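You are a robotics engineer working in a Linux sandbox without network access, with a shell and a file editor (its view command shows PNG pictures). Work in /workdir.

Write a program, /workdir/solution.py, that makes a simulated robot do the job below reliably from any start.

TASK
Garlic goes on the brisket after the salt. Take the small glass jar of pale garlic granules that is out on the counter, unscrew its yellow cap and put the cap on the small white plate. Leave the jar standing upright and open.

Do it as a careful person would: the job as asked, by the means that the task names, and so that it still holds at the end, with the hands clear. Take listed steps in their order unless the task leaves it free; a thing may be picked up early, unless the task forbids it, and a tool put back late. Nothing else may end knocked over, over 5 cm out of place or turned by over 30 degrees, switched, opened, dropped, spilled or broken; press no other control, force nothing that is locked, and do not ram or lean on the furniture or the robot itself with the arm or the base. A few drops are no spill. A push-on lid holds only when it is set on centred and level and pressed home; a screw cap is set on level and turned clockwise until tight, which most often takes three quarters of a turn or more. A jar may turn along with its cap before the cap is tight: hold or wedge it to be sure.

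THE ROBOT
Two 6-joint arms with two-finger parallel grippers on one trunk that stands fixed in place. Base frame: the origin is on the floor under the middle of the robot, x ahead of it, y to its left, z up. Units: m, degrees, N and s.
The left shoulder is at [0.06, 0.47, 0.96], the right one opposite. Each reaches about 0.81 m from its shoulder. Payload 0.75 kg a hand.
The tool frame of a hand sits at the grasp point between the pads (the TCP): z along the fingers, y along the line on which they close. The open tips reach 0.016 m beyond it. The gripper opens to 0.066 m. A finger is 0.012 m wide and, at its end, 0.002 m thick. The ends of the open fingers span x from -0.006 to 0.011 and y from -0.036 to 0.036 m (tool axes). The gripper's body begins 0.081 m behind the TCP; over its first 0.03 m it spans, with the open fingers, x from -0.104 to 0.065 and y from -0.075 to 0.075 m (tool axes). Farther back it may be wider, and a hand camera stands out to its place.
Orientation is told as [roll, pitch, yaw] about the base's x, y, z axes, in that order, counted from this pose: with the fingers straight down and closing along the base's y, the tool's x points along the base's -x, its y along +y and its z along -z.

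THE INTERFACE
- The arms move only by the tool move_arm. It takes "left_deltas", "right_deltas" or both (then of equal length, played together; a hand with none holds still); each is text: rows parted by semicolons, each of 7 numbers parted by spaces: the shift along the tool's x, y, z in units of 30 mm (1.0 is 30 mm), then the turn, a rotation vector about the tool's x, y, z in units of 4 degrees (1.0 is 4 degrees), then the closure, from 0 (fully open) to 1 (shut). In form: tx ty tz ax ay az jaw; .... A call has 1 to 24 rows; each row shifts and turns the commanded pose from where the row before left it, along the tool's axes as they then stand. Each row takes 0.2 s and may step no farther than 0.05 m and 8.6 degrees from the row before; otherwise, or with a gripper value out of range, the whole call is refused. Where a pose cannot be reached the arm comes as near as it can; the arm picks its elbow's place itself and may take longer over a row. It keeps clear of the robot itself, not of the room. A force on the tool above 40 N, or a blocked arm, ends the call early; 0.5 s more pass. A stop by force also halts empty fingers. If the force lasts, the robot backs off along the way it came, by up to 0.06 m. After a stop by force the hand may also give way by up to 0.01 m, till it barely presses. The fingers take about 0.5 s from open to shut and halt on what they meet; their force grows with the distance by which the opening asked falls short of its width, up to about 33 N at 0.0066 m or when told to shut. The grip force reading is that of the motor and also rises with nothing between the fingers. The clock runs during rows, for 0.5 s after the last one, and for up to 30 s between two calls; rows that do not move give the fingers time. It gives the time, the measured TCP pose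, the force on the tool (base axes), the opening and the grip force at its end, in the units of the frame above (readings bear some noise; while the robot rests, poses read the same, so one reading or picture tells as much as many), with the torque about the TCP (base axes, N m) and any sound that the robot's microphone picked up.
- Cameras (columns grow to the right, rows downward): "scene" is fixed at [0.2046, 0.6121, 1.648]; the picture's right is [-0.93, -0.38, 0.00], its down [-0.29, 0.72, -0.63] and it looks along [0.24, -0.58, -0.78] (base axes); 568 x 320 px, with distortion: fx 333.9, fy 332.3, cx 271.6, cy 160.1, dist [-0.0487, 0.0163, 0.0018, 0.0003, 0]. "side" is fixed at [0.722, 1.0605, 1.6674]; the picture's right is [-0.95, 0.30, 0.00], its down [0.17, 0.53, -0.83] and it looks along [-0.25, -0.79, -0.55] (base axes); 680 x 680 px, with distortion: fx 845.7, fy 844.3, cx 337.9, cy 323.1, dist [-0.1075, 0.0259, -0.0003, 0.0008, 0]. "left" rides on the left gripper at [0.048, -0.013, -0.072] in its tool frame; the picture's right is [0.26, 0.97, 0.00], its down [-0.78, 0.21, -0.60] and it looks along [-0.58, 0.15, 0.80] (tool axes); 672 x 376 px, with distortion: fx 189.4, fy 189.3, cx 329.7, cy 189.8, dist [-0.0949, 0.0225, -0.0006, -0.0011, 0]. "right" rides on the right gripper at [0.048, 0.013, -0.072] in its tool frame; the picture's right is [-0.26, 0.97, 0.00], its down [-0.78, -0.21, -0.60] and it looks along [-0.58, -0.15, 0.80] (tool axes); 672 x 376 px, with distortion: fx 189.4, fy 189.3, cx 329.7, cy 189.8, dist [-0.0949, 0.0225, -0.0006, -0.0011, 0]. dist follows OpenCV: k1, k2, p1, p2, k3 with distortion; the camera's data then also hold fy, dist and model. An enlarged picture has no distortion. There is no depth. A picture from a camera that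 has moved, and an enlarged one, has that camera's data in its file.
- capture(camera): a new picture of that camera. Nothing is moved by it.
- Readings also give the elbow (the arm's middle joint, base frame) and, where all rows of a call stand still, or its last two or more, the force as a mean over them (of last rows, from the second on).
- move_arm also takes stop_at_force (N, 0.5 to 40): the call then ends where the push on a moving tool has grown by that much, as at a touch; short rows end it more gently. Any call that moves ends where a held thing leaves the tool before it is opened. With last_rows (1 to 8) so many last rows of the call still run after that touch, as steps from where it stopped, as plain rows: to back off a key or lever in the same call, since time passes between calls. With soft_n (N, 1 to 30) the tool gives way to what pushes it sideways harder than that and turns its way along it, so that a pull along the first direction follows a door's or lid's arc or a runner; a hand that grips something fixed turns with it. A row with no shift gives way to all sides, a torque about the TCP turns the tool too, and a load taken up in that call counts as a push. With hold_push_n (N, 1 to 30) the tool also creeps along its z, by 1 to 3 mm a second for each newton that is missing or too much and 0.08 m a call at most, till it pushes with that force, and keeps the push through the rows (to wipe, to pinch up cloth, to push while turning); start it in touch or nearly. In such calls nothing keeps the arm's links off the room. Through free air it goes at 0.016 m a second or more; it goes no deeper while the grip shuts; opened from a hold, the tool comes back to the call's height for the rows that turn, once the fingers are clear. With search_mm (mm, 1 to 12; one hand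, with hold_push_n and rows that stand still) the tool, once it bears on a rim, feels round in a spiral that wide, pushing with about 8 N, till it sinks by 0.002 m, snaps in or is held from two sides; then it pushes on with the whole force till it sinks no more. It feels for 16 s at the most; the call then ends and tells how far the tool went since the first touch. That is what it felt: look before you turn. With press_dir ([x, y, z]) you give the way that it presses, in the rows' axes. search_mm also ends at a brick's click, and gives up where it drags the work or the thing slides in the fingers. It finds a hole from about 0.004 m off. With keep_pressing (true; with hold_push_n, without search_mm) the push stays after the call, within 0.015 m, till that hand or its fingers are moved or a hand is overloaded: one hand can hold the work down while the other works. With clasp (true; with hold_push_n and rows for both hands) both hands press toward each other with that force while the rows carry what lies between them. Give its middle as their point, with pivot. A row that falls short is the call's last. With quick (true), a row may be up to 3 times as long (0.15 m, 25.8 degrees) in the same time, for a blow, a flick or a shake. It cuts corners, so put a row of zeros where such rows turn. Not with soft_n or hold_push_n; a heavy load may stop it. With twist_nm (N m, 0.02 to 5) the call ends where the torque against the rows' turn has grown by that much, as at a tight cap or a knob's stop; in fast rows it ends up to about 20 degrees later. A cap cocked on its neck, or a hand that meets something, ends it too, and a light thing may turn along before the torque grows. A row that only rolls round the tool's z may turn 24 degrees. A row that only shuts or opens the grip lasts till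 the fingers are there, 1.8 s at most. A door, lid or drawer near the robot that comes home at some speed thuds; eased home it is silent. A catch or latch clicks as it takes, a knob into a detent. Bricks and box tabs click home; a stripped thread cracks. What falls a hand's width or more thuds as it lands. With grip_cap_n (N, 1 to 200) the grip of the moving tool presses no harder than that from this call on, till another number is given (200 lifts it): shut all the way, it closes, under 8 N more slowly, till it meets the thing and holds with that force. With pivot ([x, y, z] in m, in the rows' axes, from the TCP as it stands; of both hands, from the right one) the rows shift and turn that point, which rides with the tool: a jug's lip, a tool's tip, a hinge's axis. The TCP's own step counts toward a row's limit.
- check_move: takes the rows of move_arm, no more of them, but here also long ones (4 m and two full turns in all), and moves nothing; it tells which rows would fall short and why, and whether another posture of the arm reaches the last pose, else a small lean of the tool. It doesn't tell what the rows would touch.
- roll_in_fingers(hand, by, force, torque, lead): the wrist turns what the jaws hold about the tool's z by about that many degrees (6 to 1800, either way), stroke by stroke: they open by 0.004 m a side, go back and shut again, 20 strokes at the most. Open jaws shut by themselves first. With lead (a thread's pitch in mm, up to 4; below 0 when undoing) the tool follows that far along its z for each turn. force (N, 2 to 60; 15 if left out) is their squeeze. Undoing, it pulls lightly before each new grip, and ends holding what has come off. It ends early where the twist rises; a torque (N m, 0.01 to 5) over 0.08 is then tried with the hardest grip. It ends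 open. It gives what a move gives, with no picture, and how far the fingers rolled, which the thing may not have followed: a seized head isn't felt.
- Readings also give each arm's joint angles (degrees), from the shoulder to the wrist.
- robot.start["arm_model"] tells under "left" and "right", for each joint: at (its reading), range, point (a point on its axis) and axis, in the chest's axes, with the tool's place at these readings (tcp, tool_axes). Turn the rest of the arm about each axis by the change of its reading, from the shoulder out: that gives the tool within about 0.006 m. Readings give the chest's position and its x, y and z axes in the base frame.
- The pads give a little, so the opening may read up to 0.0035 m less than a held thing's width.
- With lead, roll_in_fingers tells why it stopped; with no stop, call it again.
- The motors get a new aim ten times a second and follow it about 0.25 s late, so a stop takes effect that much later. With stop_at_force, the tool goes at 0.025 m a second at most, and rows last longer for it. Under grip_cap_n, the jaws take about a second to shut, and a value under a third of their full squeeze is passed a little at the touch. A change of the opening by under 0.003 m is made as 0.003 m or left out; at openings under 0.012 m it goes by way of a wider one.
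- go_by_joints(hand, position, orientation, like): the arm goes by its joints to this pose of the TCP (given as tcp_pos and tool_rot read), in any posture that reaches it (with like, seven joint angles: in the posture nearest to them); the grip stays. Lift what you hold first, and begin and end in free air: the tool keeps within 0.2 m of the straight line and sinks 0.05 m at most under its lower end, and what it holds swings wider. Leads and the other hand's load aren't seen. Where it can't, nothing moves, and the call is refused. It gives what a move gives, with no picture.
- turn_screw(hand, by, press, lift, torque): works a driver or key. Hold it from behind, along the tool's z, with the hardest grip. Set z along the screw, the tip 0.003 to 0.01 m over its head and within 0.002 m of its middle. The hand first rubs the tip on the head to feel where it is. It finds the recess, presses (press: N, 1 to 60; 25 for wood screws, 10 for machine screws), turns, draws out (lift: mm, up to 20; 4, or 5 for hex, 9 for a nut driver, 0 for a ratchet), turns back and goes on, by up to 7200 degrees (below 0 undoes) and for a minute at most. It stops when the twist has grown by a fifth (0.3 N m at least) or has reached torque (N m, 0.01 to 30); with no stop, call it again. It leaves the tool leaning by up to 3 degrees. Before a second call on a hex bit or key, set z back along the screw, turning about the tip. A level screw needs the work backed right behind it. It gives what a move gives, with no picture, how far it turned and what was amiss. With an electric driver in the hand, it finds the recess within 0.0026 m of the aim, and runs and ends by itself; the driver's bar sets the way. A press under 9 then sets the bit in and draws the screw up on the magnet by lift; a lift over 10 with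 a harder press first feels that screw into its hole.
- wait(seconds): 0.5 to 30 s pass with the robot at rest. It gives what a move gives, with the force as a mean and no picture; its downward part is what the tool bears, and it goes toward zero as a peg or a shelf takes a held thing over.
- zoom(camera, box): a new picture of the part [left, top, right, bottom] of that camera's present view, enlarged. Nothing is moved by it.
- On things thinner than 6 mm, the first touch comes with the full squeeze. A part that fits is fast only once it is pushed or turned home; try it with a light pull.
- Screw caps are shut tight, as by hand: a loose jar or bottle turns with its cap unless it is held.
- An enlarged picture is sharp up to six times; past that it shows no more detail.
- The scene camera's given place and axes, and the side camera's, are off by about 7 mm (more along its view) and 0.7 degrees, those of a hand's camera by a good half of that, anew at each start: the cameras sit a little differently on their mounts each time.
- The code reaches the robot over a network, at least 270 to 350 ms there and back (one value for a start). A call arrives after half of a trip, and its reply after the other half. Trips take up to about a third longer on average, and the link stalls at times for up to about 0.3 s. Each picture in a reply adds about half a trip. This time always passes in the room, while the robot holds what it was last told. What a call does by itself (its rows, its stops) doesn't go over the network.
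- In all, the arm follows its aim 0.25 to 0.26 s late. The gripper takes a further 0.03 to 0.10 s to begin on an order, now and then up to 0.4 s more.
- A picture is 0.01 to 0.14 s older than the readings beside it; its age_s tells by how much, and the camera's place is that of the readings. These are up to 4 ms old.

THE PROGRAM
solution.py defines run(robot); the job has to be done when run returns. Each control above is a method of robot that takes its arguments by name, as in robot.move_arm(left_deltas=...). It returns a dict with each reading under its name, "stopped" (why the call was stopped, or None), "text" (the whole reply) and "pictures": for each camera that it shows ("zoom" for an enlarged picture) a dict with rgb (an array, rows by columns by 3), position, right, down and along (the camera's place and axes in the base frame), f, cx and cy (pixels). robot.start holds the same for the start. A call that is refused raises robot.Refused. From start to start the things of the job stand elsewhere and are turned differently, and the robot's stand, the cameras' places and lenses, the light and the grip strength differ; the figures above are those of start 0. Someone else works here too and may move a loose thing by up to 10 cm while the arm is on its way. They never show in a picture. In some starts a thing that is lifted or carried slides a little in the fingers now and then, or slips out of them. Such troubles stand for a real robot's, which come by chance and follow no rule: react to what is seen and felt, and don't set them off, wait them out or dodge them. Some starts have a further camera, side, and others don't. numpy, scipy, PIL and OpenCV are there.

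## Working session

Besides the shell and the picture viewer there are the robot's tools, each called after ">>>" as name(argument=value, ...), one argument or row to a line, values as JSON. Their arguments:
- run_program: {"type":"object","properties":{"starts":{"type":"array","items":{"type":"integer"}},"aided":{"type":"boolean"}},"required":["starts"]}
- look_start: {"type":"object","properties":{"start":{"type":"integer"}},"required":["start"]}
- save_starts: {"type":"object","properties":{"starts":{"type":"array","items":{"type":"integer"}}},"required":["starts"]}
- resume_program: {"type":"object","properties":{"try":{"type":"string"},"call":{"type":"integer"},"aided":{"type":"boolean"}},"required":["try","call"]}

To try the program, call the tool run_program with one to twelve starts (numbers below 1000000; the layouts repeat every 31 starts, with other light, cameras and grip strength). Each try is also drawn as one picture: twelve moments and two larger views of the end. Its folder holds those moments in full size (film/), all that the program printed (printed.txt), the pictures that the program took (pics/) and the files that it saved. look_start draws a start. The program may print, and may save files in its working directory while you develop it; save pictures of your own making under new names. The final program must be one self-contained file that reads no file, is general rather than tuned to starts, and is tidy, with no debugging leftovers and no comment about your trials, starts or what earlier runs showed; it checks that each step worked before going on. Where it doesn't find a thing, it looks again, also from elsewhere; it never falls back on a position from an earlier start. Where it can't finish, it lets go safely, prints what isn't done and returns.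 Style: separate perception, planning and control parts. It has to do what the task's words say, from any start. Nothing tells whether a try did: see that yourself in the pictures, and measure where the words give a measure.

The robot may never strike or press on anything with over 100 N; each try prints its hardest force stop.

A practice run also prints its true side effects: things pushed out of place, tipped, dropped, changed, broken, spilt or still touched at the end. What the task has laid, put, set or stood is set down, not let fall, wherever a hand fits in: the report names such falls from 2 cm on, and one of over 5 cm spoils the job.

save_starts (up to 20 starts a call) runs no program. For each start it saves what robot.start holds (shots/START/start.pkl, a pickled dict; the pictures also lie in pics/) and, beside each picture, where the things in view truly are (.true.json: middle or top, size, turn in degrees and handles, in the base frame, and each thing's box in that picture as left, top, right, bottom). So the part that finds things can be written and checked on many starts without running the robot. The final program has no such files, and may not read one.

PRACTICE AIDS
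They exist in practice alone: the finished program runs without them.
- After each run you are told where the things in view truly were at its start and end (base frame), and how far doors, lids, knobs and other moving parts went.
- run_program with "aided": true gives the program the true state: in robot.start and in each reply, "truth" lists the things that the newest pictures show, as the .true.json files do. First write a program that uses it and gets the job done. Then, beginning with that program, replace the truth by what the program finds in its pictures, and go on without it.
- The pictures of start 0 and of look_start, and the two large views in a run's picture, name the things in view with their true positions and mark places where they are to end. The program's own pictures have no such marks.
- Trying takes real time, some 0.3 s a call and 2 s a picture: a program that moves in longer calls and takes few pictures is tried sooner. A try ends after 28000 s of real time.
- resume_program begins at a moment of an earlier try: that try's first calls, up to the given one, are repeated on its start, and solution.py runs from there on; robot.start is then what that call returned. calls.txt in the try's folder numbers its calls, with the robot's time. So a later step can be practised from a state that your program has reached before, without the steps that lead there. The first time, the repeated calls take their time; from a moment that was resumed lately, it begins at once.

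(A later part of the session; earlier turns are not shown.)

>>> run_program(
  starts=[19,20,21,23,24,26,27,28,29,30],
  aided=true,
)

```text
start 19: the program ran to its end; ended at 160 s after 88 calls; force stops 0; side effects: none; picture: runs/014_start19/film.png
truly, at the start (base frame, m): spice jar middle [0.523, -0.059, 0.96], turned -51.0 degrees; side plate middle [0.421, 0.219, 0.92], turned -134.0 degrees; lid middle [0.523, -0.059, 1.004], turned -51.0 degrees; pepper lid middle [0.703, -0.216, 1.039], turned -125.0 degrees; paper towel on the roll middle [0.659, -0.392, 1.066], its own corners [[0.583, -0.429, 0.93], [0.563, -0.408, 1.2], [0.707, -0.448, 1.201], [0.707, -0.448, 0.93]], 5% lying open; paper towel on the roll middle [0.639, -0.433, 1.067], its own corners [[0.706, -0.449, 0.93], [0.707, -0.448, 1.201], [0.648, -0.365, 1.204], [0.653, -0.364, 0.933]], 3% lying open; roll of paper towels middle [0.658, -0.42, 1.069], turned -90.0 degrees; jar of black pepper middle [0.703, -0.216, 0.977], turned -125.0 degrees
truly, at the end (base frame, m): spice jar middle [0.397, 0.072, 0.96], turned -33.0 degrees; side plate middle [0.421, 0.219, 0.92], turned -134.0 degrees; paper towel on the roll middle [0.639, -0.433, 1.067], its own corners [[0.706, -0.449, 0.93], [0.707, -0.448, 1.201], [0.648, -0.365, 1.204], [0.653, -0.364, 0.933]], 3% lying open; paper towel on the roll middle [0.659, -0.392, 1.066], its own corners [[0.583, -0.429, 0.93], [0.563, -0.408, 1.2], [0.707, -0.448, 1.201], [0.707, -0.448, 0.93]], 5% lying open; roll of paper towels middle [0.658, -0.42, 1.069], turned -90.0 degrees; wooden towel holder middle [0.658, -0.42, 1.089], turned -65.0 degrees; lid middle [0.428, 0.223, 0.925], turned 41.0 degrees; pepper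 lid middle [0.703, -0.216, 1.039], turned -125.0 degrees; jar of black pepper middle [0.703, -0.216, 0.977], turned -125.0 degrees; cap of the dish soap middle [0.622, 0.63, 1.117], turned 80.0 degrees; tap lever middle [0.64, 0.53, 0.98], turned to -0.0 degrees (shut 0.0, open 40.0); mixer tap spout middle [0.718, 0.47, 1.181], turned to 0.0 degrees (shut 0.0, open 60.0); bottle of dish soap middle [0.622, 0.63, 1.017], turned 80.0 degrees
truly, parts that move: tap lever turns from 0 (shut) to 40 (open) degrees: -0 at the start, -0 to -0 on the way, -0 at the end; mixer tap spout turns from 0 (shut) to 60 (open) degrees: 0 at the start, 0 to 0 on the way, 0 at the end
Done: the jar stands open and its cap lies on the plate.

start 20: the program ran to its end; ended at 194 s after 119 calls; force stops 0; side effects: none; picture: runs/014_start20/film.png
truly, at the start (base frame, m): spice jar middle [0.422, -0.177, 0.96], turned 106.0 degrees; side plate middle [0.398, 0.059, 0.92], turned 110.0 degrees; lid middle [0.422, -0.177, 1.004], turned 106.0 degrees; cap of the dish soap middle [0.622, 0.58, 1.117], turned 80.0 degrees; paper towel on the roll middle [0.639, -0.483, 1.067], its own corners [[0.706, -0.499, 0.93], [0.707, -0.498, 1.201], [0.648, -0.415, 1.204], [0.653, -0.414, 0.933]], 3% lying open; paper towel on the roll middle [0.659, -0.442, 1.066], its own corners [[0.583, -0.479, 0.93], [0.563, -0.458, 1.2], [0.707, -0.498, 1.201], [0.707, -0.498, 0.93]], 5% lying open; roll of paper towels middle [0.658, -0.47, 1.069], turned -90.0 degrees; bottle of dish soap middle [0.622, 0.58, 1.017], turned 80.0 degrees; tap lever middle [0.64, 0.48, 0.98], turned to -0.0 degrees (shut 0.0, open 40.0); wooden towel holder middle [0.658, -0.47, 1.089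], turned -65.0 degrees; pepper lid middle [0.703, -0.266, 1.039], turned -125.0 degrees; mixer tap spout middle [0.718, 0.42, 1.181], turned to 0.0 degrees (shut 0.0, open 60.0); jar of black pepper middle [0.703, -0.266, 0.977], turned -125.0 degrees
truly, at the end (base frame, m): spice jar middle [0.357, -0.091, 0.96], turned 127.0 degrees; side plate middle [0.398, 0.059, 0.92], turned 110.0 degrees; paper towel on the roll middle [0.659, -0.442, 1.066], its own corners [[0.583, -0.479, 0.93], [0.563, -0.458, 1.2], [0.707, -0.498, 1.201], [0.707, -0.498, 0.93]], 5% lying open; paper towel on the roll middle [0.639, -0.483, 1.067], its own corners [[0.706, -0.499, 0.93], [0.707, -0.498, 1.201], [0.648, -0.415, 1.204], [0.653, -0.414, 0.933]], 3% lying open; roll of paper towels middle [0.658, -0.47, 1.069], turned -90.0 degrees; pepper lid middle [0.703, -0.266, 1.039], turned -125.0 degrees; jar of black pepper middle [0.703, -0.266, 0.977], turned -125.0 degrees; wooden towel holder middle [0.658, -0.47, 1.089], turned -65.0 degrees; cap of the dish soap middle [0.622, 0.58, 1.117], turned 80.0 degrees; tap lever middle [0.64, 0.48, 0.98], turned to -0.0 degrees (shut 0.0, open 40.0); bottle of dish soap middle [0.622, 0.58, 1.017], turned 80.0 degrees; mixer tap spout middle [0.718, 0.42, 1.181], turned to 0.0 degrees (shut 0.0, open 60.0); lid middle [0.393, 0.07, 0.925], turned -167.0 degrees
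truly, parts that move: tap lever turns from 0 (shut) to 40 (open) degrees: -0 at the start, -0 to -0 on the way, -0 at the end; mixer tap spout turns from 0 (shut) to 60 (open) degrees: 0 at the start, 0 to 0 on the way, 0 at the end
Setback: the jar has slid in the fingers
Done: the jar stands open and its cap lies on the plate.

start 21: the program ran to its end; ended at 157 s after 90 calls; force stops 0; side effects: none; picture: runs/014_start21/film.png
truly, at the start (base frame, m): spice jar middle [0.443, 0.01, 0.96], turned 88.0 degrees; side plate middle [0.481, 0.208, 0.92], turned 17.0 degrees; lid middle [0.443, 0.01, 1.004], turned 88.0 degrees
truly, at the end (base frame, m): spice jar middle [0.388, 0.079, 0.96], turned 94.0 degrees; side plate middle [0.481, 0.208, 0.92], turned 17.0 degrees; paper towel on the roll middle [0.689, -0.433, 1.067], its own corners [[0.756, -0.449, 0.93], [0.757, -0.448, 1.201], [0.698, -0.365, 1.204], [0.703, -0.364, 0.933]], 3% lying open; paper towel on the roll middle [0.709, -0.392, 1.066], its own corners [[0.633, -0.429, 0.93], [0.613, -0.408, 1.2], [0.757, -0.448, 1.201], [0.757, -0.448, 0.93]], 5% lying open; roll of paper towels middle [0.708, -0.42, 1.069], turned -90.0 degrees; lid middle [0.487, 0.206, 0.925], turned 170.0 degrees; wooden towel holder middle [0.708, -0.42, 1.089], turned -65.0 degrees; pepper lid middle [0.753, -0.216, 1.039], turned -125.0 degrees; jar of black pepper middle [0.753, -0.216, 0.977], turned -125.0 degrees
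truly, parts that move: tap lever turns from 0 (shut) to 40 (open) degrees: -0 at the start, -0 to -0 on the way, -0 at the end; mixer tap spout turns from 0 (shut) to 60 (open) degrees: 0 at the start, 0 to 0 on the way, 0 at the end
Done: the jar stands open and its cap lies on the plate.

start 23: the program ran to its end; ended at 12 s after 7 calls; force stops 0; side effects: none; picture: runs/014_start23/film.png
truly, at the start (base frame, m): spice jar middle [0.473, -0.06, 0.96], turned -74.0 degrees; side plate middle [0.43, 0.194, 0.92], turned 97.0 degrees; lid middle [0.473, -0.06, 1.004], turned -74.0 degrees; paper towel on the roll middle [0.639, -0.383, 1.067], its own corners [[0.706, -0.399, 0.93], [0.707, -0.398, 1.201], [0.648, -0.315, 1.204], [0.653, -0.314, 0.933]], 3% lying open; paper towel on the roll middle [0.659, -0.343, 1.066], its own corners [[0.583, -0.379, 0.93], [0.563, -0.358, 1.2], [0.707, -0.398, 1.201], [0.707, -0.399, 0.93]], 5% lying open; roll of paper towels middle [0.658, -0.37, 1.069], turned -90.0 degrees; pepper lid middle [0.702, -0.166, 1.039], turned -125.0 degrees; wooden towel holder middle [0.658, -0.37, 1.089], turned -65.0 degrees; jar of black pepper middle [0.702, -0.166, 0.977], turned -125.0 degrees
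truly, at the end (base frame, m): spice jar middle [0.473, -0.06, 0.96], turned -74.0 degrees; side plate middle [0.43, 0.194, 0.92], turned 97.0 degrees; lid middle [0.473, -0.06, 1.004], turned -74.0 degrees; pepper lid middle [0.702, -0.166, 1.039], turned -125.0 degrees; jar of black pepper middle [0.702, -0.166, 0.977], turned -125.0 degrees; paper towel on the roll middle [0.659, -0.343, 1.066], its own corners [[0.583, -0.379, 0.93], [0.563, -0.358, 1.2], [0.707, -0.398, 1.201], [0.707, -0.399, 0.93]], 5% lying open; paper towel on the roll middle [0.639, -0.383, 1.067], its own corners [[0.706, -0.399, 0.93], [0.707, -0.398, 1.201], [0.648, -0.315, 1.204], [0.653, -0.314, 0.933]], 3% lying open; roll of paper towels middle [0.658, -0.37, 1.069], turned -90.0 degrees; wooden towel holder middle [0.658, -0.37, 1.089], turned -65.0 degrees; cap of the dish soap middle [0.622, 0.68, 1.117], turned 80.0 degrees; tap lever middle [0.64, 0.58, 0.98], turned to -0.0 degrees (shut 0.0, open 40.0); mixer tap spout middle [0.718, 0.52, 1.181], turned to 0.0 degrees (shut 0.0, open 60.0); bottle of dish soap middle [0.622, 0.68, 1.017], turned 80.0 degrees
truly, parts that move: tap lever turns from 0 (shut) to 40 (open) degrees: -0 at the start, -0 to -0 on the way, -0 at the end; mixer tap spout turns from 0 (shut) to 60 (open) degrees: 0 at the start, 0 to 0 on the way, 0 at the end
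    return self.f(x, *self.args, **self.kwargs)
           ~~~~~~^^^^^^^^^^^^^^^^^^^^^^^^^^^^^^
  File "solution.py", line 303, in residuals
    return np.concatenate([gaps(trial) * weights, np.degrees(trial.axis - likely_axis) / 6])
                           ~~~~^^^^^^^
  File "solution.py", line 299, in gaps
    return ((view.project(points) - found) * normals).sum(1)
             ~~~~~~~~~~~~~~~~~~~~~^~~~~~~
ValueError: operands could not be broadcast together with shapes (45,2) (40,2)

start 24: the program ran to its end; ended at 12 s after 7 calls; force stops 0; side effects: none; picture: runs/014_start24/film.png
truly, at the start (base frame, m): spice jar middle [0.456, 0.005, 0.96], turned 170.0 degrees; side plate middle [0.457, 0.205, 0.92], turned -137.0 degrees; lid middle [0.456, 0.005, 1.004], turned 170.0 degrees
truly, at the end (base frame, m): spice jar middle [0.456, 0.005, 0.96], turned 170.0 degrees; side plate middle [0.457, 0.205, 0.92], turned -137.0 degrees; lid middle [0.456, 0.005, 1.004], turned 170.0 degrees; pepper lid middle [0.753, -0.166, 1.039], turned -125.0 degrees; jar of black pepper middle [0.753, -0.166, 0.977], turned -125.0 degrees
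    return self.f(x, *self.args, **self.kwargs)
           ~~~~~~^^^^^^^^^^^^^^^^^^^^^^^^^^^^^^
  File "solution.py", line 303, in residuals
    return np.concatenate([gaps(trial) * weights, np.degrees(trial.axis - likely_axis) / 6])
                           ~~~~^^^^^^^
  File "solution.py", line 299, in gaps
    return ((view.project(points) - found) * normals).sum(1)
             ~~~~~~~~~~~~~~~~~~~~~^~~~~~~
ValueError: operands could not be broadcast together with shapes (45,2) (40,2)

start 26: the program ran to its end; ended at 168 s after 96 calls; force stops 0; side effects: none; picture: runs/014_start26/film.png
truly, at the start (base frame, m): spice jar middle [0.439, -0.055, 0.96], turned -149.0 degrees; side plate middle [0.429, 0.168, 0.92], turned 154.0 degrees; lid middle [0.439, -0.055, 1.004], turned -149.0 degrees
truly, at the end (base frame, m): spice jar middle [0.4, -0.002, 0.96], turned -137.0 degrees; side plate middle [0.429, 0.168, 0.92], turned 154.0 degrees; paper towel on the roll middle [0.689, -0.483, 1.067], its own corners [[0.756, -0.499, 0.93], [0.757, -0.498, 1.201], [0.698, -0.415, 1.204], [0.703, -0.414, 0.933]], 3% lying open; paper towel on the roll middle [0.709, -0.442, 1.066], its own corners [[0.633, -0.479, 0.93], [0.613, -0.458, 1.2], [0.757, -0.498, 1.201], [0.757, -0.498, 0.93]], 5% lying open; lid middle [0.436, 0.166, 0.925], turned -63.0 degrees; roll of paper towels middle [0.708, -0.47, 1.069], turned -90.0 degrees; pepper lid middle [0.753, -0.266, 1.039], turned -125.0 degrees; cap of the dish soap middle [0.672, 0.58, 1.117], turned 80.0 degrees; jar of black pepper middle [0.753, -0.266, 0.977], turned -125.0 degrees; wooden towel holder middle [0.708, -0.47, 1.089], turned -65.0 degrees; tap lever middle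 [0.69, 0.48, 0.98], turned to -0.0 degrees (shut 0.0, open 40.0); bottle of dish soap middle [0.672, 0.58, 1.017], turned 80.0 degrees
truly, parts that move: tap lever turns from 0 (shut) to 40 (open) degrees: -0 at the start, -0 to -0 on the way, -0 at the end
Done: the jar stands open and its cap lies on the plate.

start 27: the program ran to its end; ended at 12 s after 7 calls; force stops 0; side effects: none; picture: runs/014_start27/film.png
truly, at the start (base frame, m): spice jar middle [0.461, -0.05, 0.96], turned -13.0 degrees; side plate middle [0.428, 0.174, 0.92], turned -162.0 degrees; lid middle [0.461, -0.05, 1.004], turned -13.0 degrees
truly, at the end (base frame, m): spice jar middle [0.461, -0.05, 0.96], turned -13.0 degrees; side plate middle [0.428, 0.174, 0.92], turned -162.0 degrees; lid middle [0.461, -0.05, 1.004], turned -13.0 degrees; cap of the dish soap middle [0.672, 0.63, 1.117], turned 80.0 degrees; tap lever middle [0.69, 0.53, 0.98], turned to -0.0 degrees (shut 0.0, open 40.0); pepper lid middle [0.752, -0.216, 1.039], turned -125.0 degrees
truly, parts that move: tap lever turns from 0 (shut) to 40 (open) degrees: -0 at the start, -0 to -0 on the way, -0 at the end
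    return self.f(x, *self.args, **self.kwargs)
           ~~~~~~^^^^^^^^^^^^^^^^^^^^^^^^^^^^^^
  File "solution.py", line 303, in residuals
    return np.concatenate([gaps(trial) * weights, np.degrees(trial.axis - likely_axis) / 6])
                           ~~~~^^^^^^^
  File "solution.py", line 299, in gaps
    return ((view.project(points) - found) * normals).sum(1)
             ~~~~~~~~~~~~~~~~~~~~~^~~~~~~
ValueError: operands could not be broadcast together with shapes (45,2) (40,2)

start 28: the program ran to its end; ended at 157 s after 88 calls; force stops 0; side effects: none; picture: runs/014_start28/film.png
truly, at the start (base frame, m): spice jar middle [0.441, -0.023, 0.96], turned 36.0 degrees; side plate middle [0.415, 0.209, 0.92], turned -107.0 degrees; lid middle [0.441, -0.023, 1.004], turned 36.0 degrees; pepper lid middle [0.703, -0.216, 1.039], turned -125.0 degrees; paper towel on the roll middle [0.659, -0.392, 1.066], its own corners [[0.583, -0.429, 0.93], [0.563, -0.408, 1.2], [0.707, -0.448, 1.201], [0.707, -0.448, 0.93]], 5% lying open; paper towel on the roll middle [0.639, -0.433, 1.067], its own corners [[0.706, -0.449, 0.93], [0.707, -0.448, 1.201], [0.648, -0.365, 1.204], [0.653, -0.364, 0.933]], 3% lying open; jar of black pepper middle [0.703, -0.216, 0.977], turned -125.0 degrees
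truly, at the end (base frame, m): spice jar middle [0.363, 0.05, 0.96], turned 51.0 degrees; side plate middle [0.415, 0.209, 0.92], turned -107.0 degrees; paper towel on the roll middle [0.639, -0.433, 1.067], its own corners [[0.706, -0.449, 0.93], [0.707, -0.448, 1.201], [0.648, -0.365, 1.204], [0.653, -0.364, 0.933]], 3% lying open; paper towel on the roll middle [0.659, -0.392, 1.066], its own corners [[0.583, -0.429, 0.93], [0.563, -0.408, 1.2], [0.707, -0.448, 1.201], [0.707, -0.448, 0.93]], 5% lying open; roll of paper towels middle [0.658, -0.42, 1.069], turned -90.0 degrees; lid middle [0.417, 0.206, 0.925], turned 117.0 degrees; pepper lid middle [0.703, -0.216, 1.039], turned -125.0 degrees; wooden towel holder middle [0.658, -0.42, 1.089], turned -65.0 degrees; jar of black pepper middle [0.703, -0.216, 0.977], turned -125.0 degrees; tap lever middle [0.64, 0.53, 0.98], turned to -0.0 degrees (shut 0.0, open 40.0); bottle of dish soap middle [0.622, 0.63, 1.017], turned 80.0 degrees; mixer tap spout middle [0.718, 0.47, 1.181], turned to 0.0 degrees (shut 0.0, open 60.0)
truly, parts that move: tap lever turns from 0 (shut) to 40 (open) degrees: -0 at the start, -0 to -0 on the way, -0 at the end; mixer tap spout turns from 0 (shut) to 60 (open) degrees: 0 at the start, 0 to 0 on the way, 0 at the end
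Done: the jar stands open and its cap lies on the plate.

start 29: the program ran to its end; ended at 170 s after 93 calls; force stops 0; side effects: none; picture: runs/014_start29/film.png
truly, at the start (base frame, m): spice jar middle [0.413, -0.207, 0.96], turned -154.0 degrees; side plate middle [0.364, -0.001, 0.92], turned 89.0 degrees; paper towel on the roll middle [0.639, -0.483, 1.067], its own corners [[0.706, -0.499, 0.93], [0.707, -0.498, 1.201], [0.648, -0.415, 1.204], [0.653, -0.414, 0.933]], 3% lying open; lid middle [0.413, -0.207, 1.004], turned -154.0 degrees; roll of paper towels middle [0.658, -0.47, 1.069], turned -90.0 degrees; paper towel on the roll middle [0.658, -0.443, 1.066], its own corners [[0.583, -0.479, 0.93], [0.563, -0.458, 1.2], [0.707, -0.498, 1.201], [0.707, -0.499, 0.93]], 5% lying open; cap of the dish soap middle [0.622, 0.58, 1.117], turned 80.0 degrees; wooden towel holder middle [0.658, -0.47, 1.089], turned -65.0 degrees; bottle of dish soap middle [0.622, 0.58, 1.017], turned 80.0 degrees; tap lever middle [0.64, 0.48, 0.98], turned to -0.0 degrees (shut 0.0, open 40.0); pepper lid middle [0.702, -0.266, 1.039], turned -125.0 degrees; jar of black pepper middle [0.702, -0.266, 0.977], turned -125.0 degrees; mixer tap spout middle [0.718, 0.42, 1.181], turned to 0.0 degrees (shut 0.0, open 60.0)
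truly, at the end (base frame, m): spice jar middle [0.361, -0.159, 0.96], turned -143.0 degrees; side plate middle [0.364, -0.001, 0.92], turned 89.0 degrees; paper towel on the roll middle [0.658, -0.443, 1.066], its own corners [[0.583, -0.479, 0.93], [0.563, -0.458, 1.2], [0.707, -0.498, 1.201], [0.707, -0.499, 0.93]], 5% lying open; paper towel on the roll middle [0.639, -0.483, 1.067], its own corners [[0.706, -0.499, 0.93], [0.707, -0.498, 1.201], [0.648, -0.415, 1.204], [0.653, -0.414, 0.933]], 3% lying open; roll of paper towels middle [0.658, -0.47, 1.069], turned -90.0 degrees; pepper lid middle [0.702, -0.266, 1.039], turned -125.0 degrees; jar of black pepper middle [0.702, -0.266, 0.977], turned -125.0 degrees; wooden towel holder middle [0.658, -0.47, 1.089], turned -65.0 degrees; cap of the dish soap middle [0.622, 0.58, 1.117], turned 80.0 degrees; lid middle [0.352, 0.013, 0.925], turned -73.0 degrees; tap lever middle [0.64, 0.48, 0.98], turned to -0.0 degrees (shut 0.0, open 40.0); bottle of dish soap middle [0.622, 0.58, 1.017], turned 80.0 degrees; mixer tap spout middle [0.718, 0.42, 1.181], turned to 0.0 degrees (shut 0.0, open 60.0)
truly, parts that move: tap lever turns from 0 (shut) to 40 (open) degrees: -0 at the start, -0 to -0 on the way, -0 at the end; mixer tap spout turns from 0 (shut) to 60 (open) degrees: 0 at the start, 0 to 0 on the way, 0 at the end
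Done: the jar stands open and its cap lies on the plate.

start 30: the program ran to its end; ended at 161 s after 93 calls; force stops 0; side effects: none; picture: runs/014_start30/film.png
truly, at the start (base frame, m): spice jar middle [0.425, -0.087, 0.96], turned 62.0 degrees; side plate middle [0.396, 0.168, 0.92], turned -86.0 degrees; lid middle [0.425, -0.087, 1.004], turned 62.0 degrees; paper towel on the roll middle [0.659, -0.442, 1.066], its own corners [[0.583, -0.479, 0.93], [0.563, -0.458, 1.2], [0.707, -0.498, 1.201], [0.707, -0.498, 0.93]], 5% lying open; paper towel on the roll middle [0.639, -0.483, 1.067], its own corners [[0.706, -0.499, 0.93], [0.707, -0.498, 1.201], [0.648, -0.415, 1.204], [0.653, -0.414, 0.933]], 3% lying open; pepper lid middle [0.703, -0.266, 1.039], turned -125.0 degrees; jar of black pepper middle [0.703, -0.266, 0.977], turned -125.0 degrees; wooden towel holder middle [0.658, -0.47, 1.089], turned -65.0 degrees
truly, at the end (base frame, m): spice jar middle [0.362, 0.007, 0.96], turned 77.0 degrees; side plate middle [0.396, 0.168, 0.92], turned -86.0 degrees; paper towel on the roll middle [0.659, -0.442, 1.066], its own corners [[0.583, -0.479, 0.93], [0.563, -0.458, 1.2], [0.707, -0.498, 1.201], [0.707, -0.498, 0.93]], 5% lying open; paper towel on the roll middle [0.639, -0.483, 1.067], its own corners [[0.706, -0.499, 0.93], [0.707, -0.498, 1.201], [0.648, -0.415, 1.204], [0.653, -0.414, 0.933]], 3% lying open; roll of paper towels middle [0.658, -0.47, 1.069], turned -90.0 degrees; pepper lid middle [0.703, -0.266, 1.039], turned -125.0 degrees; jar of black pepper middle [0.703, -0.266, 0.977], turned -125.0 degrees; wooden towel holder middle [0.658, -0.47, 1.089], turned -65.0 degrees; cap of the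 dish soap middle [0.622, 0.58, 1.117], turned 80.0 degrees; lid middle [0.399, 0.161, 0.925], turned 142.0 degrees; tap lever middle [0.64, 0.48, 0.98], turned to -0.0 degrees (shut 0.0, open 40.0); bottle of dish soap middle [0.622, 0.58, 1.017], turned 80.0 degrees; mixer tap spout middle [0.718, 0.42, 1.181], turned to 0.0 degrees (shut 0.0, open 60.0)
truly, parts that move: tap lever turns from 0 (shut) to 40 (open) degrees: -0 at the start, -0 to -0 on the way, -0 at the end; mixer tap spout turns from 0 (shut) to 60 (open) degrees: 0 at the start, 0 to 0 on the way, 0 at the end
Done: the jar stands open and its cap lies on the plate.
```

```bash
cd /workdir && wc -l src/*.py && cat src/10_head.py src/20_perception.py
```

```text
   54 src/10_head.py
  373 src/20_perception.py
  232 src/30_planning.py
  157 src/40_control.py
  284 src/50_job.py
 1100 total
"""Open the jar of garlic granules and put its cap on the small white plate.

The right hand takes the jar from the side and holds it, just over the counter, where
the left hand can get above it. The left hand unscrews the cap stroke by stroke and sets
it on the plate, and the right hand stands the jar up again. The arms' readings are off
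by some degrees, so every grip is guided by the gripping hand's own camera.
"""
from collections import namedtuple

import cv2
import numpy as np
from scipy.optimize import least_squares
from scipy.spatial.transform import Rotation

# Lengths are in metres and angles in degrees.
UP = np.array([0.0, 0.0, 1.0])
COUNTER_Z = 0.91
WORK_AREA = ((0.24, 0.74), (-0.46, 0.54))   # the stretch of counter before the robot (x, y)
JAR_RADIUS = 0.0215
CAP_HEIGHT = 0.094                          # of the cap's middle over the jar's foot
CAP_RADIUS = 0.0195
CAP_HALF = 0.009
PLATE_RADIUS = 0.099
PLATE_RIM = 0.02
PLATE_FLOOR = 0.006


def unit(vector):
    return vector / np.linalg.norm(vector, axis=-1, keepdims=True)


def turn(axis, degrees):
    return Rotation.from_rotvec(unit(np.asarray(axis, float)) * np.radians(degrees)).as_matrix()


def angle_between(a, b):
    return np.degrees(np.arccos(np.clip(unit(a) @ unit(b), -1.0, 1.0)))


def heading(degrees):
    return np.array([np.cos(np.radians(degrees)), np.sin(np.radians(degrees)), 0.0])


def across(vector, axis):
    """The part of a vector that is square to a unit axis."""
    return vector - np.multiply.outer(vector @ axis, axis)


Pose = namedtuple("Pose", "place axes")     # axes: the tool's x, y and z as columns
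Cap = namedtuple("Cap", "centre axis")      # axis: unit vector out of the cap's top
Patch = namedtuple("Patch", "middle area hull")
Layout = namedtuple("Layout", "jar plate edge clarity")


# ------------------------------------------------------------------------------------
# Perception
# ------------------------------------------------------------------------------------

class View:
    """A picture and its camera, in the base frame; shift corrects the camera's place."""

    def __init__(self, picture, shift=0.0):
        self.rgb = np.asarray(picture["rgb"], np.float32)
        self.origin = np.array(picture["position"], float) + shift
        self.axes = np.array([picture["right"], picture["down"], picture["along"]], float)
        self.focal = np.array([picture["f"], picture.get("fy", picture["f"])], float)
        self.middle = np.array([picture["cx"], picture["cy"]], float)
        self.lens = np.array(picture.get("dist", np.zeros(5)), float)
        self.size = np.array(self.rgb.shape[1::-1])

    def _distort(self, flat):
        k1, k2, p1, p2, k3 = self.lens
        x, y = flat[..., 0], flat[..., 1]
        r2 = x * x + y * y
        gain = 1 + r2 * (k1 + r2 * (k2 + r2 * k3))
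        return np.stack([x * gain + 2 * p1 * x * y + p2 * (r2 + 2 * x * x),
                         y * gain + 2 * p2 * x * y + p1 * (r2 + 2 * y * y)], -1)

    def project(self, points):
        local = (points - self.origin) @ self.axes.T
        flat = np.clip(local[..., :2] / np.maximum(local[..., 2:], 1e-6), -5, 5)
        return self._distort(flat) * self.focal + self.middle

    def ray(self, pixel):
        seen = (np.asarray(pixel, float) - self.middle) / self.focal
        flat = seen.copy()
        for _ in range(20):
            flat += seen - self._distort(flat)
        return unit(np.append(flat, 1.0) @ self.axes)

    def shows(self, pixels):
        return np.all((pixels > 1) & (pixels < self.size - 2), axis=-1)

    def normals(self, points, tangents):
        """Pixels of points on edges, and the edges' normals in the picture."""
        pixels = self.project(points)
        along = unit(self.project(points + 1e-4 * tangents) - pixels + 1e-12)
        return pixels, np.stack([-along[..., 1], along[..., 0]], -1)

    def from_above(self, height, step):
        """The work area as a map (rows along y), taking all that shows to lie at a height."""
        xs, ys = (np.arange(low, high, step) for low, high in WORK_AREA)
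        pixels = self.project(np.stack(np.broadcast_arrays(xs, ys[:, None], height), -1))
        return sample(self.rgb, pixels), self.shows(pixels), xs, ys


def sample(image, pixels):
    pixels = pixels.astype(np.float32)
    return cv2.remap(image, pixels[..., 0], pixels[..., 1], cv2.INTER_LINEAR,
                     borderMode=cv2.BORDER_REPLICATE)


def gradient(image, blur):
    smooth = cv2.GaussianBlur(image, (0, 0), blur)
    return np.stack([cv2.Sobel(smooth, -1, 1, 0), cv2.Sobel(smooth, -1, 0, 1)], -1) / 8


def log_brightness(rgb):
    return np.log(rgb.mean(-1) + 12)


def slope_across(slopes, pixels, normals):
    return (sample(slopes, pixels) * normals).sum(-1)


def grid(*ranges):
    return np.stack(np.meshgrid(*ranges, indexing="ij"), -1).reshape(-1, len(ranges))


# The straight edges of a finger, in mm: tool x, distance outward from its tip, tool z.
FINGER_EDGES = np.array([
    [[9.5, 0.0, 15.7], [-1.1, 0.0, 15.9]],
    [[-1.1, 0.0, 15.9], [-22.9, 6.1, -45.0]],
    [[9.5, 0.0, 15.7], [18.6, 5.1, -35.0]],
    [[9.5, -0.3, 15.7], [17.7, 22.7, -30.0]],
    [[2.6, 1.8, -2.3], [10.5, 5.8, -42.0]],
    [[2.6, 1.8, -2.3], [-14.6, 6.6, -50.0]]]) / 1000


def camera_mount_error(view, tool, gap):
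    """Where a hand's camera truly sits (tool axes), from how its open fingers show."""
    start, end = FINGER_EDGES[:, :1] + [0, gap / 2, 0], FINGER_EDGES[:, 1:] + [0, gap / 2, 0]
    points = (start + (end - start) * np.linspace(0.15, 0.85, 9)[:, None]).reshape(-1, 3)
    tangents = np.repeat(unit(end - start)[:, 0], 9, axis=0)
    points, tangents = (np.vstack([a, a * [1, -1, 1]]) @ tool.axes.T for a in (points, tangents))
    points += tool.place
    _, normals = view.normals(points, tangents)
    best = np.zeros(3)
    for blur, span, step in ((2.5, 0.008, 0.001), (1.0, 0.0015, 0.0003)):
        steps = np.arange(-span, span + step / 2, step)
        shifts = best + grid(steps, steps, 2.5 * steps) @ view.axes
        slopes = gradient(log_brightness(view.rgb), blur)
        strength = np.abs(slope_across(slopes, view.project(points - shifts[:, None]), normals))
        best = shifts[np.sqrt(strength).mean(1).argmax()]
    return tool.axes.T @ best


def yellowness(rgb):
    return np.minimum(rgb[..., 0], rgb[..., 1]) - rgb[..., 2]


def yellow_patches(view):
    """Convex hulls of the patches of the cap's colour. A highlight may cut a cap in two, so
    patches that lie close together are also given as one."""
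    red, green, blue = np.moveaxis(cv2.GaussianBlur(view.rgb, (0, 0), 0.7), -1, 0)
    spread = red - blue
    hue = (green - blue) / np.maximum(spread, 1)
    mask = (spread > 0.5 * red) & (spread > 24) & (hue > 0.62) & (hue < 1.04)
    mask = cv2.morphologyEx(mask.astype(np.uint8), cv2.MORPH_OPEN, np.ones((3, 3), np.uint8))
    contours = cv2.findContours(mask, cv2.RETR_EXTERNAL, cv2.CHAIN_APPROX_SIMPLE)[0]
    hulls = [cv2.convexHull(c) for c in contours if cv2.contourArea(c) > 8]
    grown = np.zeros_like(mask)
    for hull in hulls:
        cv2.fillConvexPoly(grown, hull, 1)
        cv2.polylines(grown, [hull], True, 1, int(2 + 0.5 * np.sqrt(cv2.contourArea(hull))))
    labels = cv2.connectedComponents(grown)[1]
    groups = {}
    for hull in hulls:
        groups.setdefault(labels[hull[0, 0, 1], hull[0, 0, 0]], []).append(hull)
    hulls += [cv2.convexHull(np.vstack(group)) for group in groups.values() if len(group) > 1]
    patches = []
    for hull in hulls:
        moments = cv2.moments(hull)
        if moments["m00"] > 20:
            patches.append(Patch(np.array([moments["m10"], moments["m01"]]) / moments["m00"],
                                 moments["m00"] + cv2.arcLength(hull, True) / 2, hull))
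    return patches


def cylinder_points(view, cap, radius, heights, arcs):
    """Points and tangents on a cylinder about the cap's axis. An arc counts from the side
    that faces the camera; at -1 and 1 the wall turns out of sight."""
    toward = across(view.origin - cap.centre, cap.axis)
    limit = np.arccos(min(radius / np.linalg.norm(toward), 0.99))
    front = unit(toward)
    side = np.cross(cap.axis, front)
    heights, arcs = (a.reshape(-1, 1) for a in np.broadcast_arrays(heights, arcs))
    angles = np.sign(arcs) * np.interp(np.abs(arcs), [0, 1, 2], [0, limit, np.pi])
    outward = np.cos(angles) * front + np.sin(angles) * side
    return cap.centre + radius * outward + heights * cap.axis, np.cross(cap.axis, outward)


def wall_outline(view, cap, radius, heights):
    points, _ = cylinder_points(view, cap, radius, heights, np.array([[-1.0], [1.0]]))
    return points, np.repeat([-cap.axis, cap.axis], len(heights), axis=0)


def cap_outline(view, cap):
    """Points and tangents round the yellow that a camera sees of the cap. They run so
    that the normals in the picture point outward."""
    near = np.linspace(-0.85, 0.85, 15)
    far = np.concatenate([np.linspace(1.15, 1.97, 10), np.linspace(-1.97, -1.15, 10)])
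    shows_top = (view.origin - cap.centre) @ cap.axis > CAP_HALF
    top, tangents = cylinder_points(view, cap, CAP_RADIUS - 0.0014, CAP_HALF - 0.0004,
                                    far if shows_top else near)
    parts = [cylinder_points(view, cap, CAP_RADIUS, -CAP_HALF, near),
             (top, tangents if shows_top else -tangents),
             wall_outline(view, cap, CAP_RADIUS - 0.0005, np.linspace(-0.005, 0.006, 5))]
    return tuple(np.vstack(part) for part in zip(*parts))


def body_outline(view, cap):
    return wall_outline(view, cap, JAR_RADIUS, np.linspace(0.008, 0.07, 16) - CAP_HEIGHT)


def cap_area(view, cap):
    pixels = view.project(cap_outline(view, cap)[0]).astype(np.float32)
    return cv2.contourArea(cv2.convexHull(pixels))


def in_work_area(point):
    return all(low < value < high for value, (low, high) in zip(point, WORK_AREA))


def caps_at_height(view, height):
    """Places of cap-sized yellow patches at a known height, the best in size first."""
    found = []
    for patch in yellow_patches(view):
        ray = view.ray(patch.middle)
        if ray[2] < -0.2:
            centre = view.origin + ray * (height - view.origin[2]) / ray[2]
            misfit = abs(np.log(patch.area / cap_area(view, Cap(centre, UP))))
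            if in_work_area(centre) and misfit < 0.8:
                found.append((misfit, centre))
    return [centre for _, centre in sorted(found, key=lambda entry: entry[0])]


def has_pale_body(view, cap):
    """Whether what stands under a cap is light and of little colour, as garlic is."""
    points, _ = cylinder_points(view, cap, JAR_RADIUS, np.linspace(0.015, 0.07, 8) - CAP_HEIGHT,
                                np.linspace(-0.5, 0.5, 5)[:, None])
    colours = sample(view.rgb, view.project(points)[None])[0]
    pale = (colours.min(1) > 0.5 * colours.max(1)) & (colours.max(1) > 70)
    return pale.mean() > 0.5


def find_jar(view):
    """The foot of the closed garlic jar on the counter, or None."""
    for centre in caps_at_height(view, COUNTER_Z + CAP_HEIGHT):
        if has_pale_body(view, Cap(centre, UP)):
            return centre - CAP_HEIGHT * UP
    return None


def tilted(axis, by):
    """An axis leant by two small angles (radians) in directions square to it."""
    first = unit(np.cross(axis, np.eye(3)[np.abs(axis).argmin()]))
    return unit(axis + by[0] * first + by[1] * np.cross(axis, first))


def nearest_edges(view, slopes, outline, reach, falling):
    """The strongest edge within reach (pixels) across each outline point: its pixel, its
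    normal and a weight. If falling, only a fall toward the outside counts."""
    pixels, normals = view.normals(*outline)
    steps = np.arange(-reach, reach + 0.01, 0.25)
    probes = pixels[:, None] + normals[:, None] * steps[:, None]
    slope = slope_across(slopes, probes, normals[:, None])
    strength = -slope if falling else np.abs(slope)
    peaks = strength.argmax(1)
    found = probes[np.arange(len(probes)), peaks]
    weights = np.clip(strength.max(1) / max(np.median(strength.max(1)), 1e-6), 0, 1)
    return found, normals, weights * view.shows(found) * (peaks > 0) * (peaks < len(steps) - 1)


def refine_cap(view, cap, likely_axis, reach, colour_slopes, body_slopes=None):
    """One round of fitting the outlines to the picture's edges: (cap, share that fits)."""
    outlines = [cap_outline]
    edges = [nearest_edges(view, colour_slopes, cap_outline(view, cap), reach, True)]
    if body_slopes is not None:
        outlines.append(body_outline)
        edges.append(nearest_edges(view, body_slopes, body_outline(view, cap), reach, False))
    found, normals, weights = (np.concatenate(part) for part in zip(*edges))

    def changed(change):
        return Cap(cap.centre + change[:3] / 1000, tilted(cap.axis, np.radians(change[3:])))

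    def gaps(trial):
        points = np.vstack([outline(view, trial)[0] for outline in outlines])
        return ((view.project(points) - found) * normals).sum(1)

    def residuals(change):
        trial = changed(change)
        return np.concatenate([gaps(trial) * weights, np.degrees(trial.axis - likely_axis) / 6])

    best = changed(least_squares(residuals, np.zeros(5), loss="cauchy",
                                 f_scale=max(0.7, reach / 5), max_nfev=8).x)
    fits = (np.abs(gaps(best)) < 1.5) & (weights > 0.25)
    return best, fits[:len(edges[0][0])].mean()


def lean_of_body(view, cap, body_slopes):
    """The axis through the cap, near the given one, along which both walls of the jar show."""
    def clarity(by):
        outline = body_outline(view, Cap(cap.centre, tilted(cap.axis, np.radians(by))))
        pixels, normals = view.normals(*outline)
        strength = np.abs(slope_across(body_slopes, pixels[None], normals))[0]
        walls = (np.sqrt(np.minimum(strength, 0.06)) * view.shows(pixels)).reshape(2, -1).mean(1)
        return np.sqrt(walls.prod()) * (1 - by @ by / 500)

    leans = np.arange(-8.0, 8.1, 1.0)
    return tilted(cap.axis, np.radians(max(grid(leans, leans), key=clarity)))


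def cap_of_patch(view, patch, axis):
    """The cap with that axis which would show as large as a patch, and where it does."""
    ray, distance = view.ray(patch.middle), 0.12
    for _ in range(4):
        ratio = cap_area(view, Cap(view.origin + ray * distance, axis)) / patch.area
        distance = np.clip(distance * np.sqrt(ratio), 0.04, 2.0)
    return Cap(view.origin + ray * distance, axis)


def search_cap(view, cap, colour):
    """The place near a rough guess where the outline best parts yellow from the rest."""
    points, tangents = cap_outline(view, cap)
    _, normals = view.normals(points, tangents)
    sight = cap.centre - view.origin
    margin = normals * view.focal * 0.0012 / np.linalg.norm(sight)
    aside = np.arange(-0.012, 0.0121, 0.0012)
    shifts = grid(aside, aside, np.arange(-0.25, 0.251, 0.025)) @ np.array([*view.axes[:2], sight])
    pixels = view.project(points + shifts[:, None])
    contrast = sample(colour, pixels - margin) - sample(colour, pixels + margin)
    score = (np.sqrt(np.maximum(contrast, 0)) * view.shows(pixels)).mean(1)
    return Cap(cap.centre + shifts[score.argmax()], cap.axis)


def measure_cap(view, expected, tolerance, on_jar=True):
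    """The cap's pose from a close picture, or None if no cap is near the expected one."""
    colour = cv2.GaussianBlur(yellowness(view.rgb), (0, 0), 1.0)
    colour_slopes = gradient(yellowness(view.rgb), 1.0)
    best, best_share = None, 0.5
    for patch in sorted(yellow_patches(view), key=lambda patch: -patch.area)[:6]:
        cap = cap_of_patch(view, patch, expected.axis)
        if np.linalg.norm(cap.centre - expected.centre) > tolerance + 0.03:
            continue
        cap = search_cap(view, cap, colour)
        for reach in (5, 3):
            cap, share = refine_cap(view, cap, expected.axis, reach, colour_slopes)
        if share > best_share and np.linalg.norm(cap.centre - expected.centre) < tolerance:
            best, best_share = cap, share
    note('      share %.2f' % best_share)  #DBG
    if best is not None and on_jar:
        body_slopes = gradient(log_brightness(view.rgb), 1.2)
        best = Cap(best.centre, lean_of_body(view, Cap(best.centre, expected.axis), body_slopes))
        for reach in (3, 2):
            best, _ = refine_cap(view, best, expected.axis, reach, colour_slopes, body_slopes)
    return best


def find_plate(view):
    """The middle of the plate's foot and the share of its rim that shows, or None."""
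    step, height = 0.003, COUNTER_Z + PLATE_RIM
    top, shown, xs, ys = view.from_above(height, step)
    smooth = cv2.GaussianBlur(top, (0, 0), 1.0)
    white = ((smooth.min(-1) > 0.72 * smooth.max(-1)) & (smooth.min(-1) > 95) & shown)
    slopes = gradient(log_brightness(top), 1.3)
    slopes /= np.linalg.norm(slopes, axis=-1, keepdims=True) + 0.03
    slopes *= (cv2.dilate(white.astype(np.uint8), np.ones((5, 5), np.uint8)) * shown)[..., None]
    offsets = np.stack(np.meshgrid(np.arange(-40, 41), np.arange(-40, 41)), -1) * step
    radii = np.linalg.norm(offsets, axis=-1)
    inward = -offsets / np.maximum(radii, step)[..., None]
    best = (0.0, None, None)

    def correlate(image, kernel):
        return cv2.filter2D(image.astype(np.float32), -1, kernel.astype(np.float32),
                            borderType=cv2.BORDER_CONSTANT)

    disc = radii < 0.085
    filled = correlate(white, disc / disc.sum())
    for radius in PLATE_RADIUS * np.arange(0.91, 1.1, 0.03):
        ring = np.exp(-((radii - radius) / step) ** 2)
        ring /= ring.sum()
        rim = sum(correlate(slopes[..., i], ring * inward[..., i]) for i in (0, 1)) * (filled > 0.2)
        if rim.max() > best[0]:
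            best = (rim.max(), np.unravel_index(rim.argmax(), rim.shape), radius)
    share, cell, radius = best
    if share < 0.3:
        return None
    return np.array([xs[cell[1]], ys[cell[0]], COUNTER_Z]), share


def find_counter_edge(view, jar):
    """The x of the counter's front edge: the first long line from the jar toward the robot."""
    top, shown, xs, ys = view.from_above(COUNTER_Z, 0.002)
    change = cv2.Sobel(cv2.GaussianBlur(np.log(top + 12), (0, 0), 1.0), -1, 1, 0) / 8
    rows = np.flatnonzero(np.abs(ys - jar[1] - 0.05) < 0.3)[::3, None]
    columns = np.flatnonzero(xs < jar[0] - JAR_RADIUS - 0.015)
    line = np.zeros(len(columns))
    for slant in np.linspace(-0.03, 0.03, 7):
        slanted = np.maximum(columns + np.rint(slant * (rows - rows.mean())).astype(int), 0)
        strip = change[rows, slanted] * shown[rows, slanted, None]
        line = np.maximum(line, np.abs(np.median(strip, axis=0)).max(-1))
    edges = columns[line > 0.022]
    return xs[edges[-1]] if len(edges) else None




def read_counter(view):
    """Jar, plate and counter edge as one view shows them, so with nearly the same error."""
    jar, plate = find_jar(view), find_plate(view)
    if jar is None or plate is None:
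        return None
    edge = find_counter_edge(view, jar)
    if edge is None:
        edge = min(jar[0], plate[0][0]) - 0.05
    return Layout(jar, plate[0], edge, plate[1])
```

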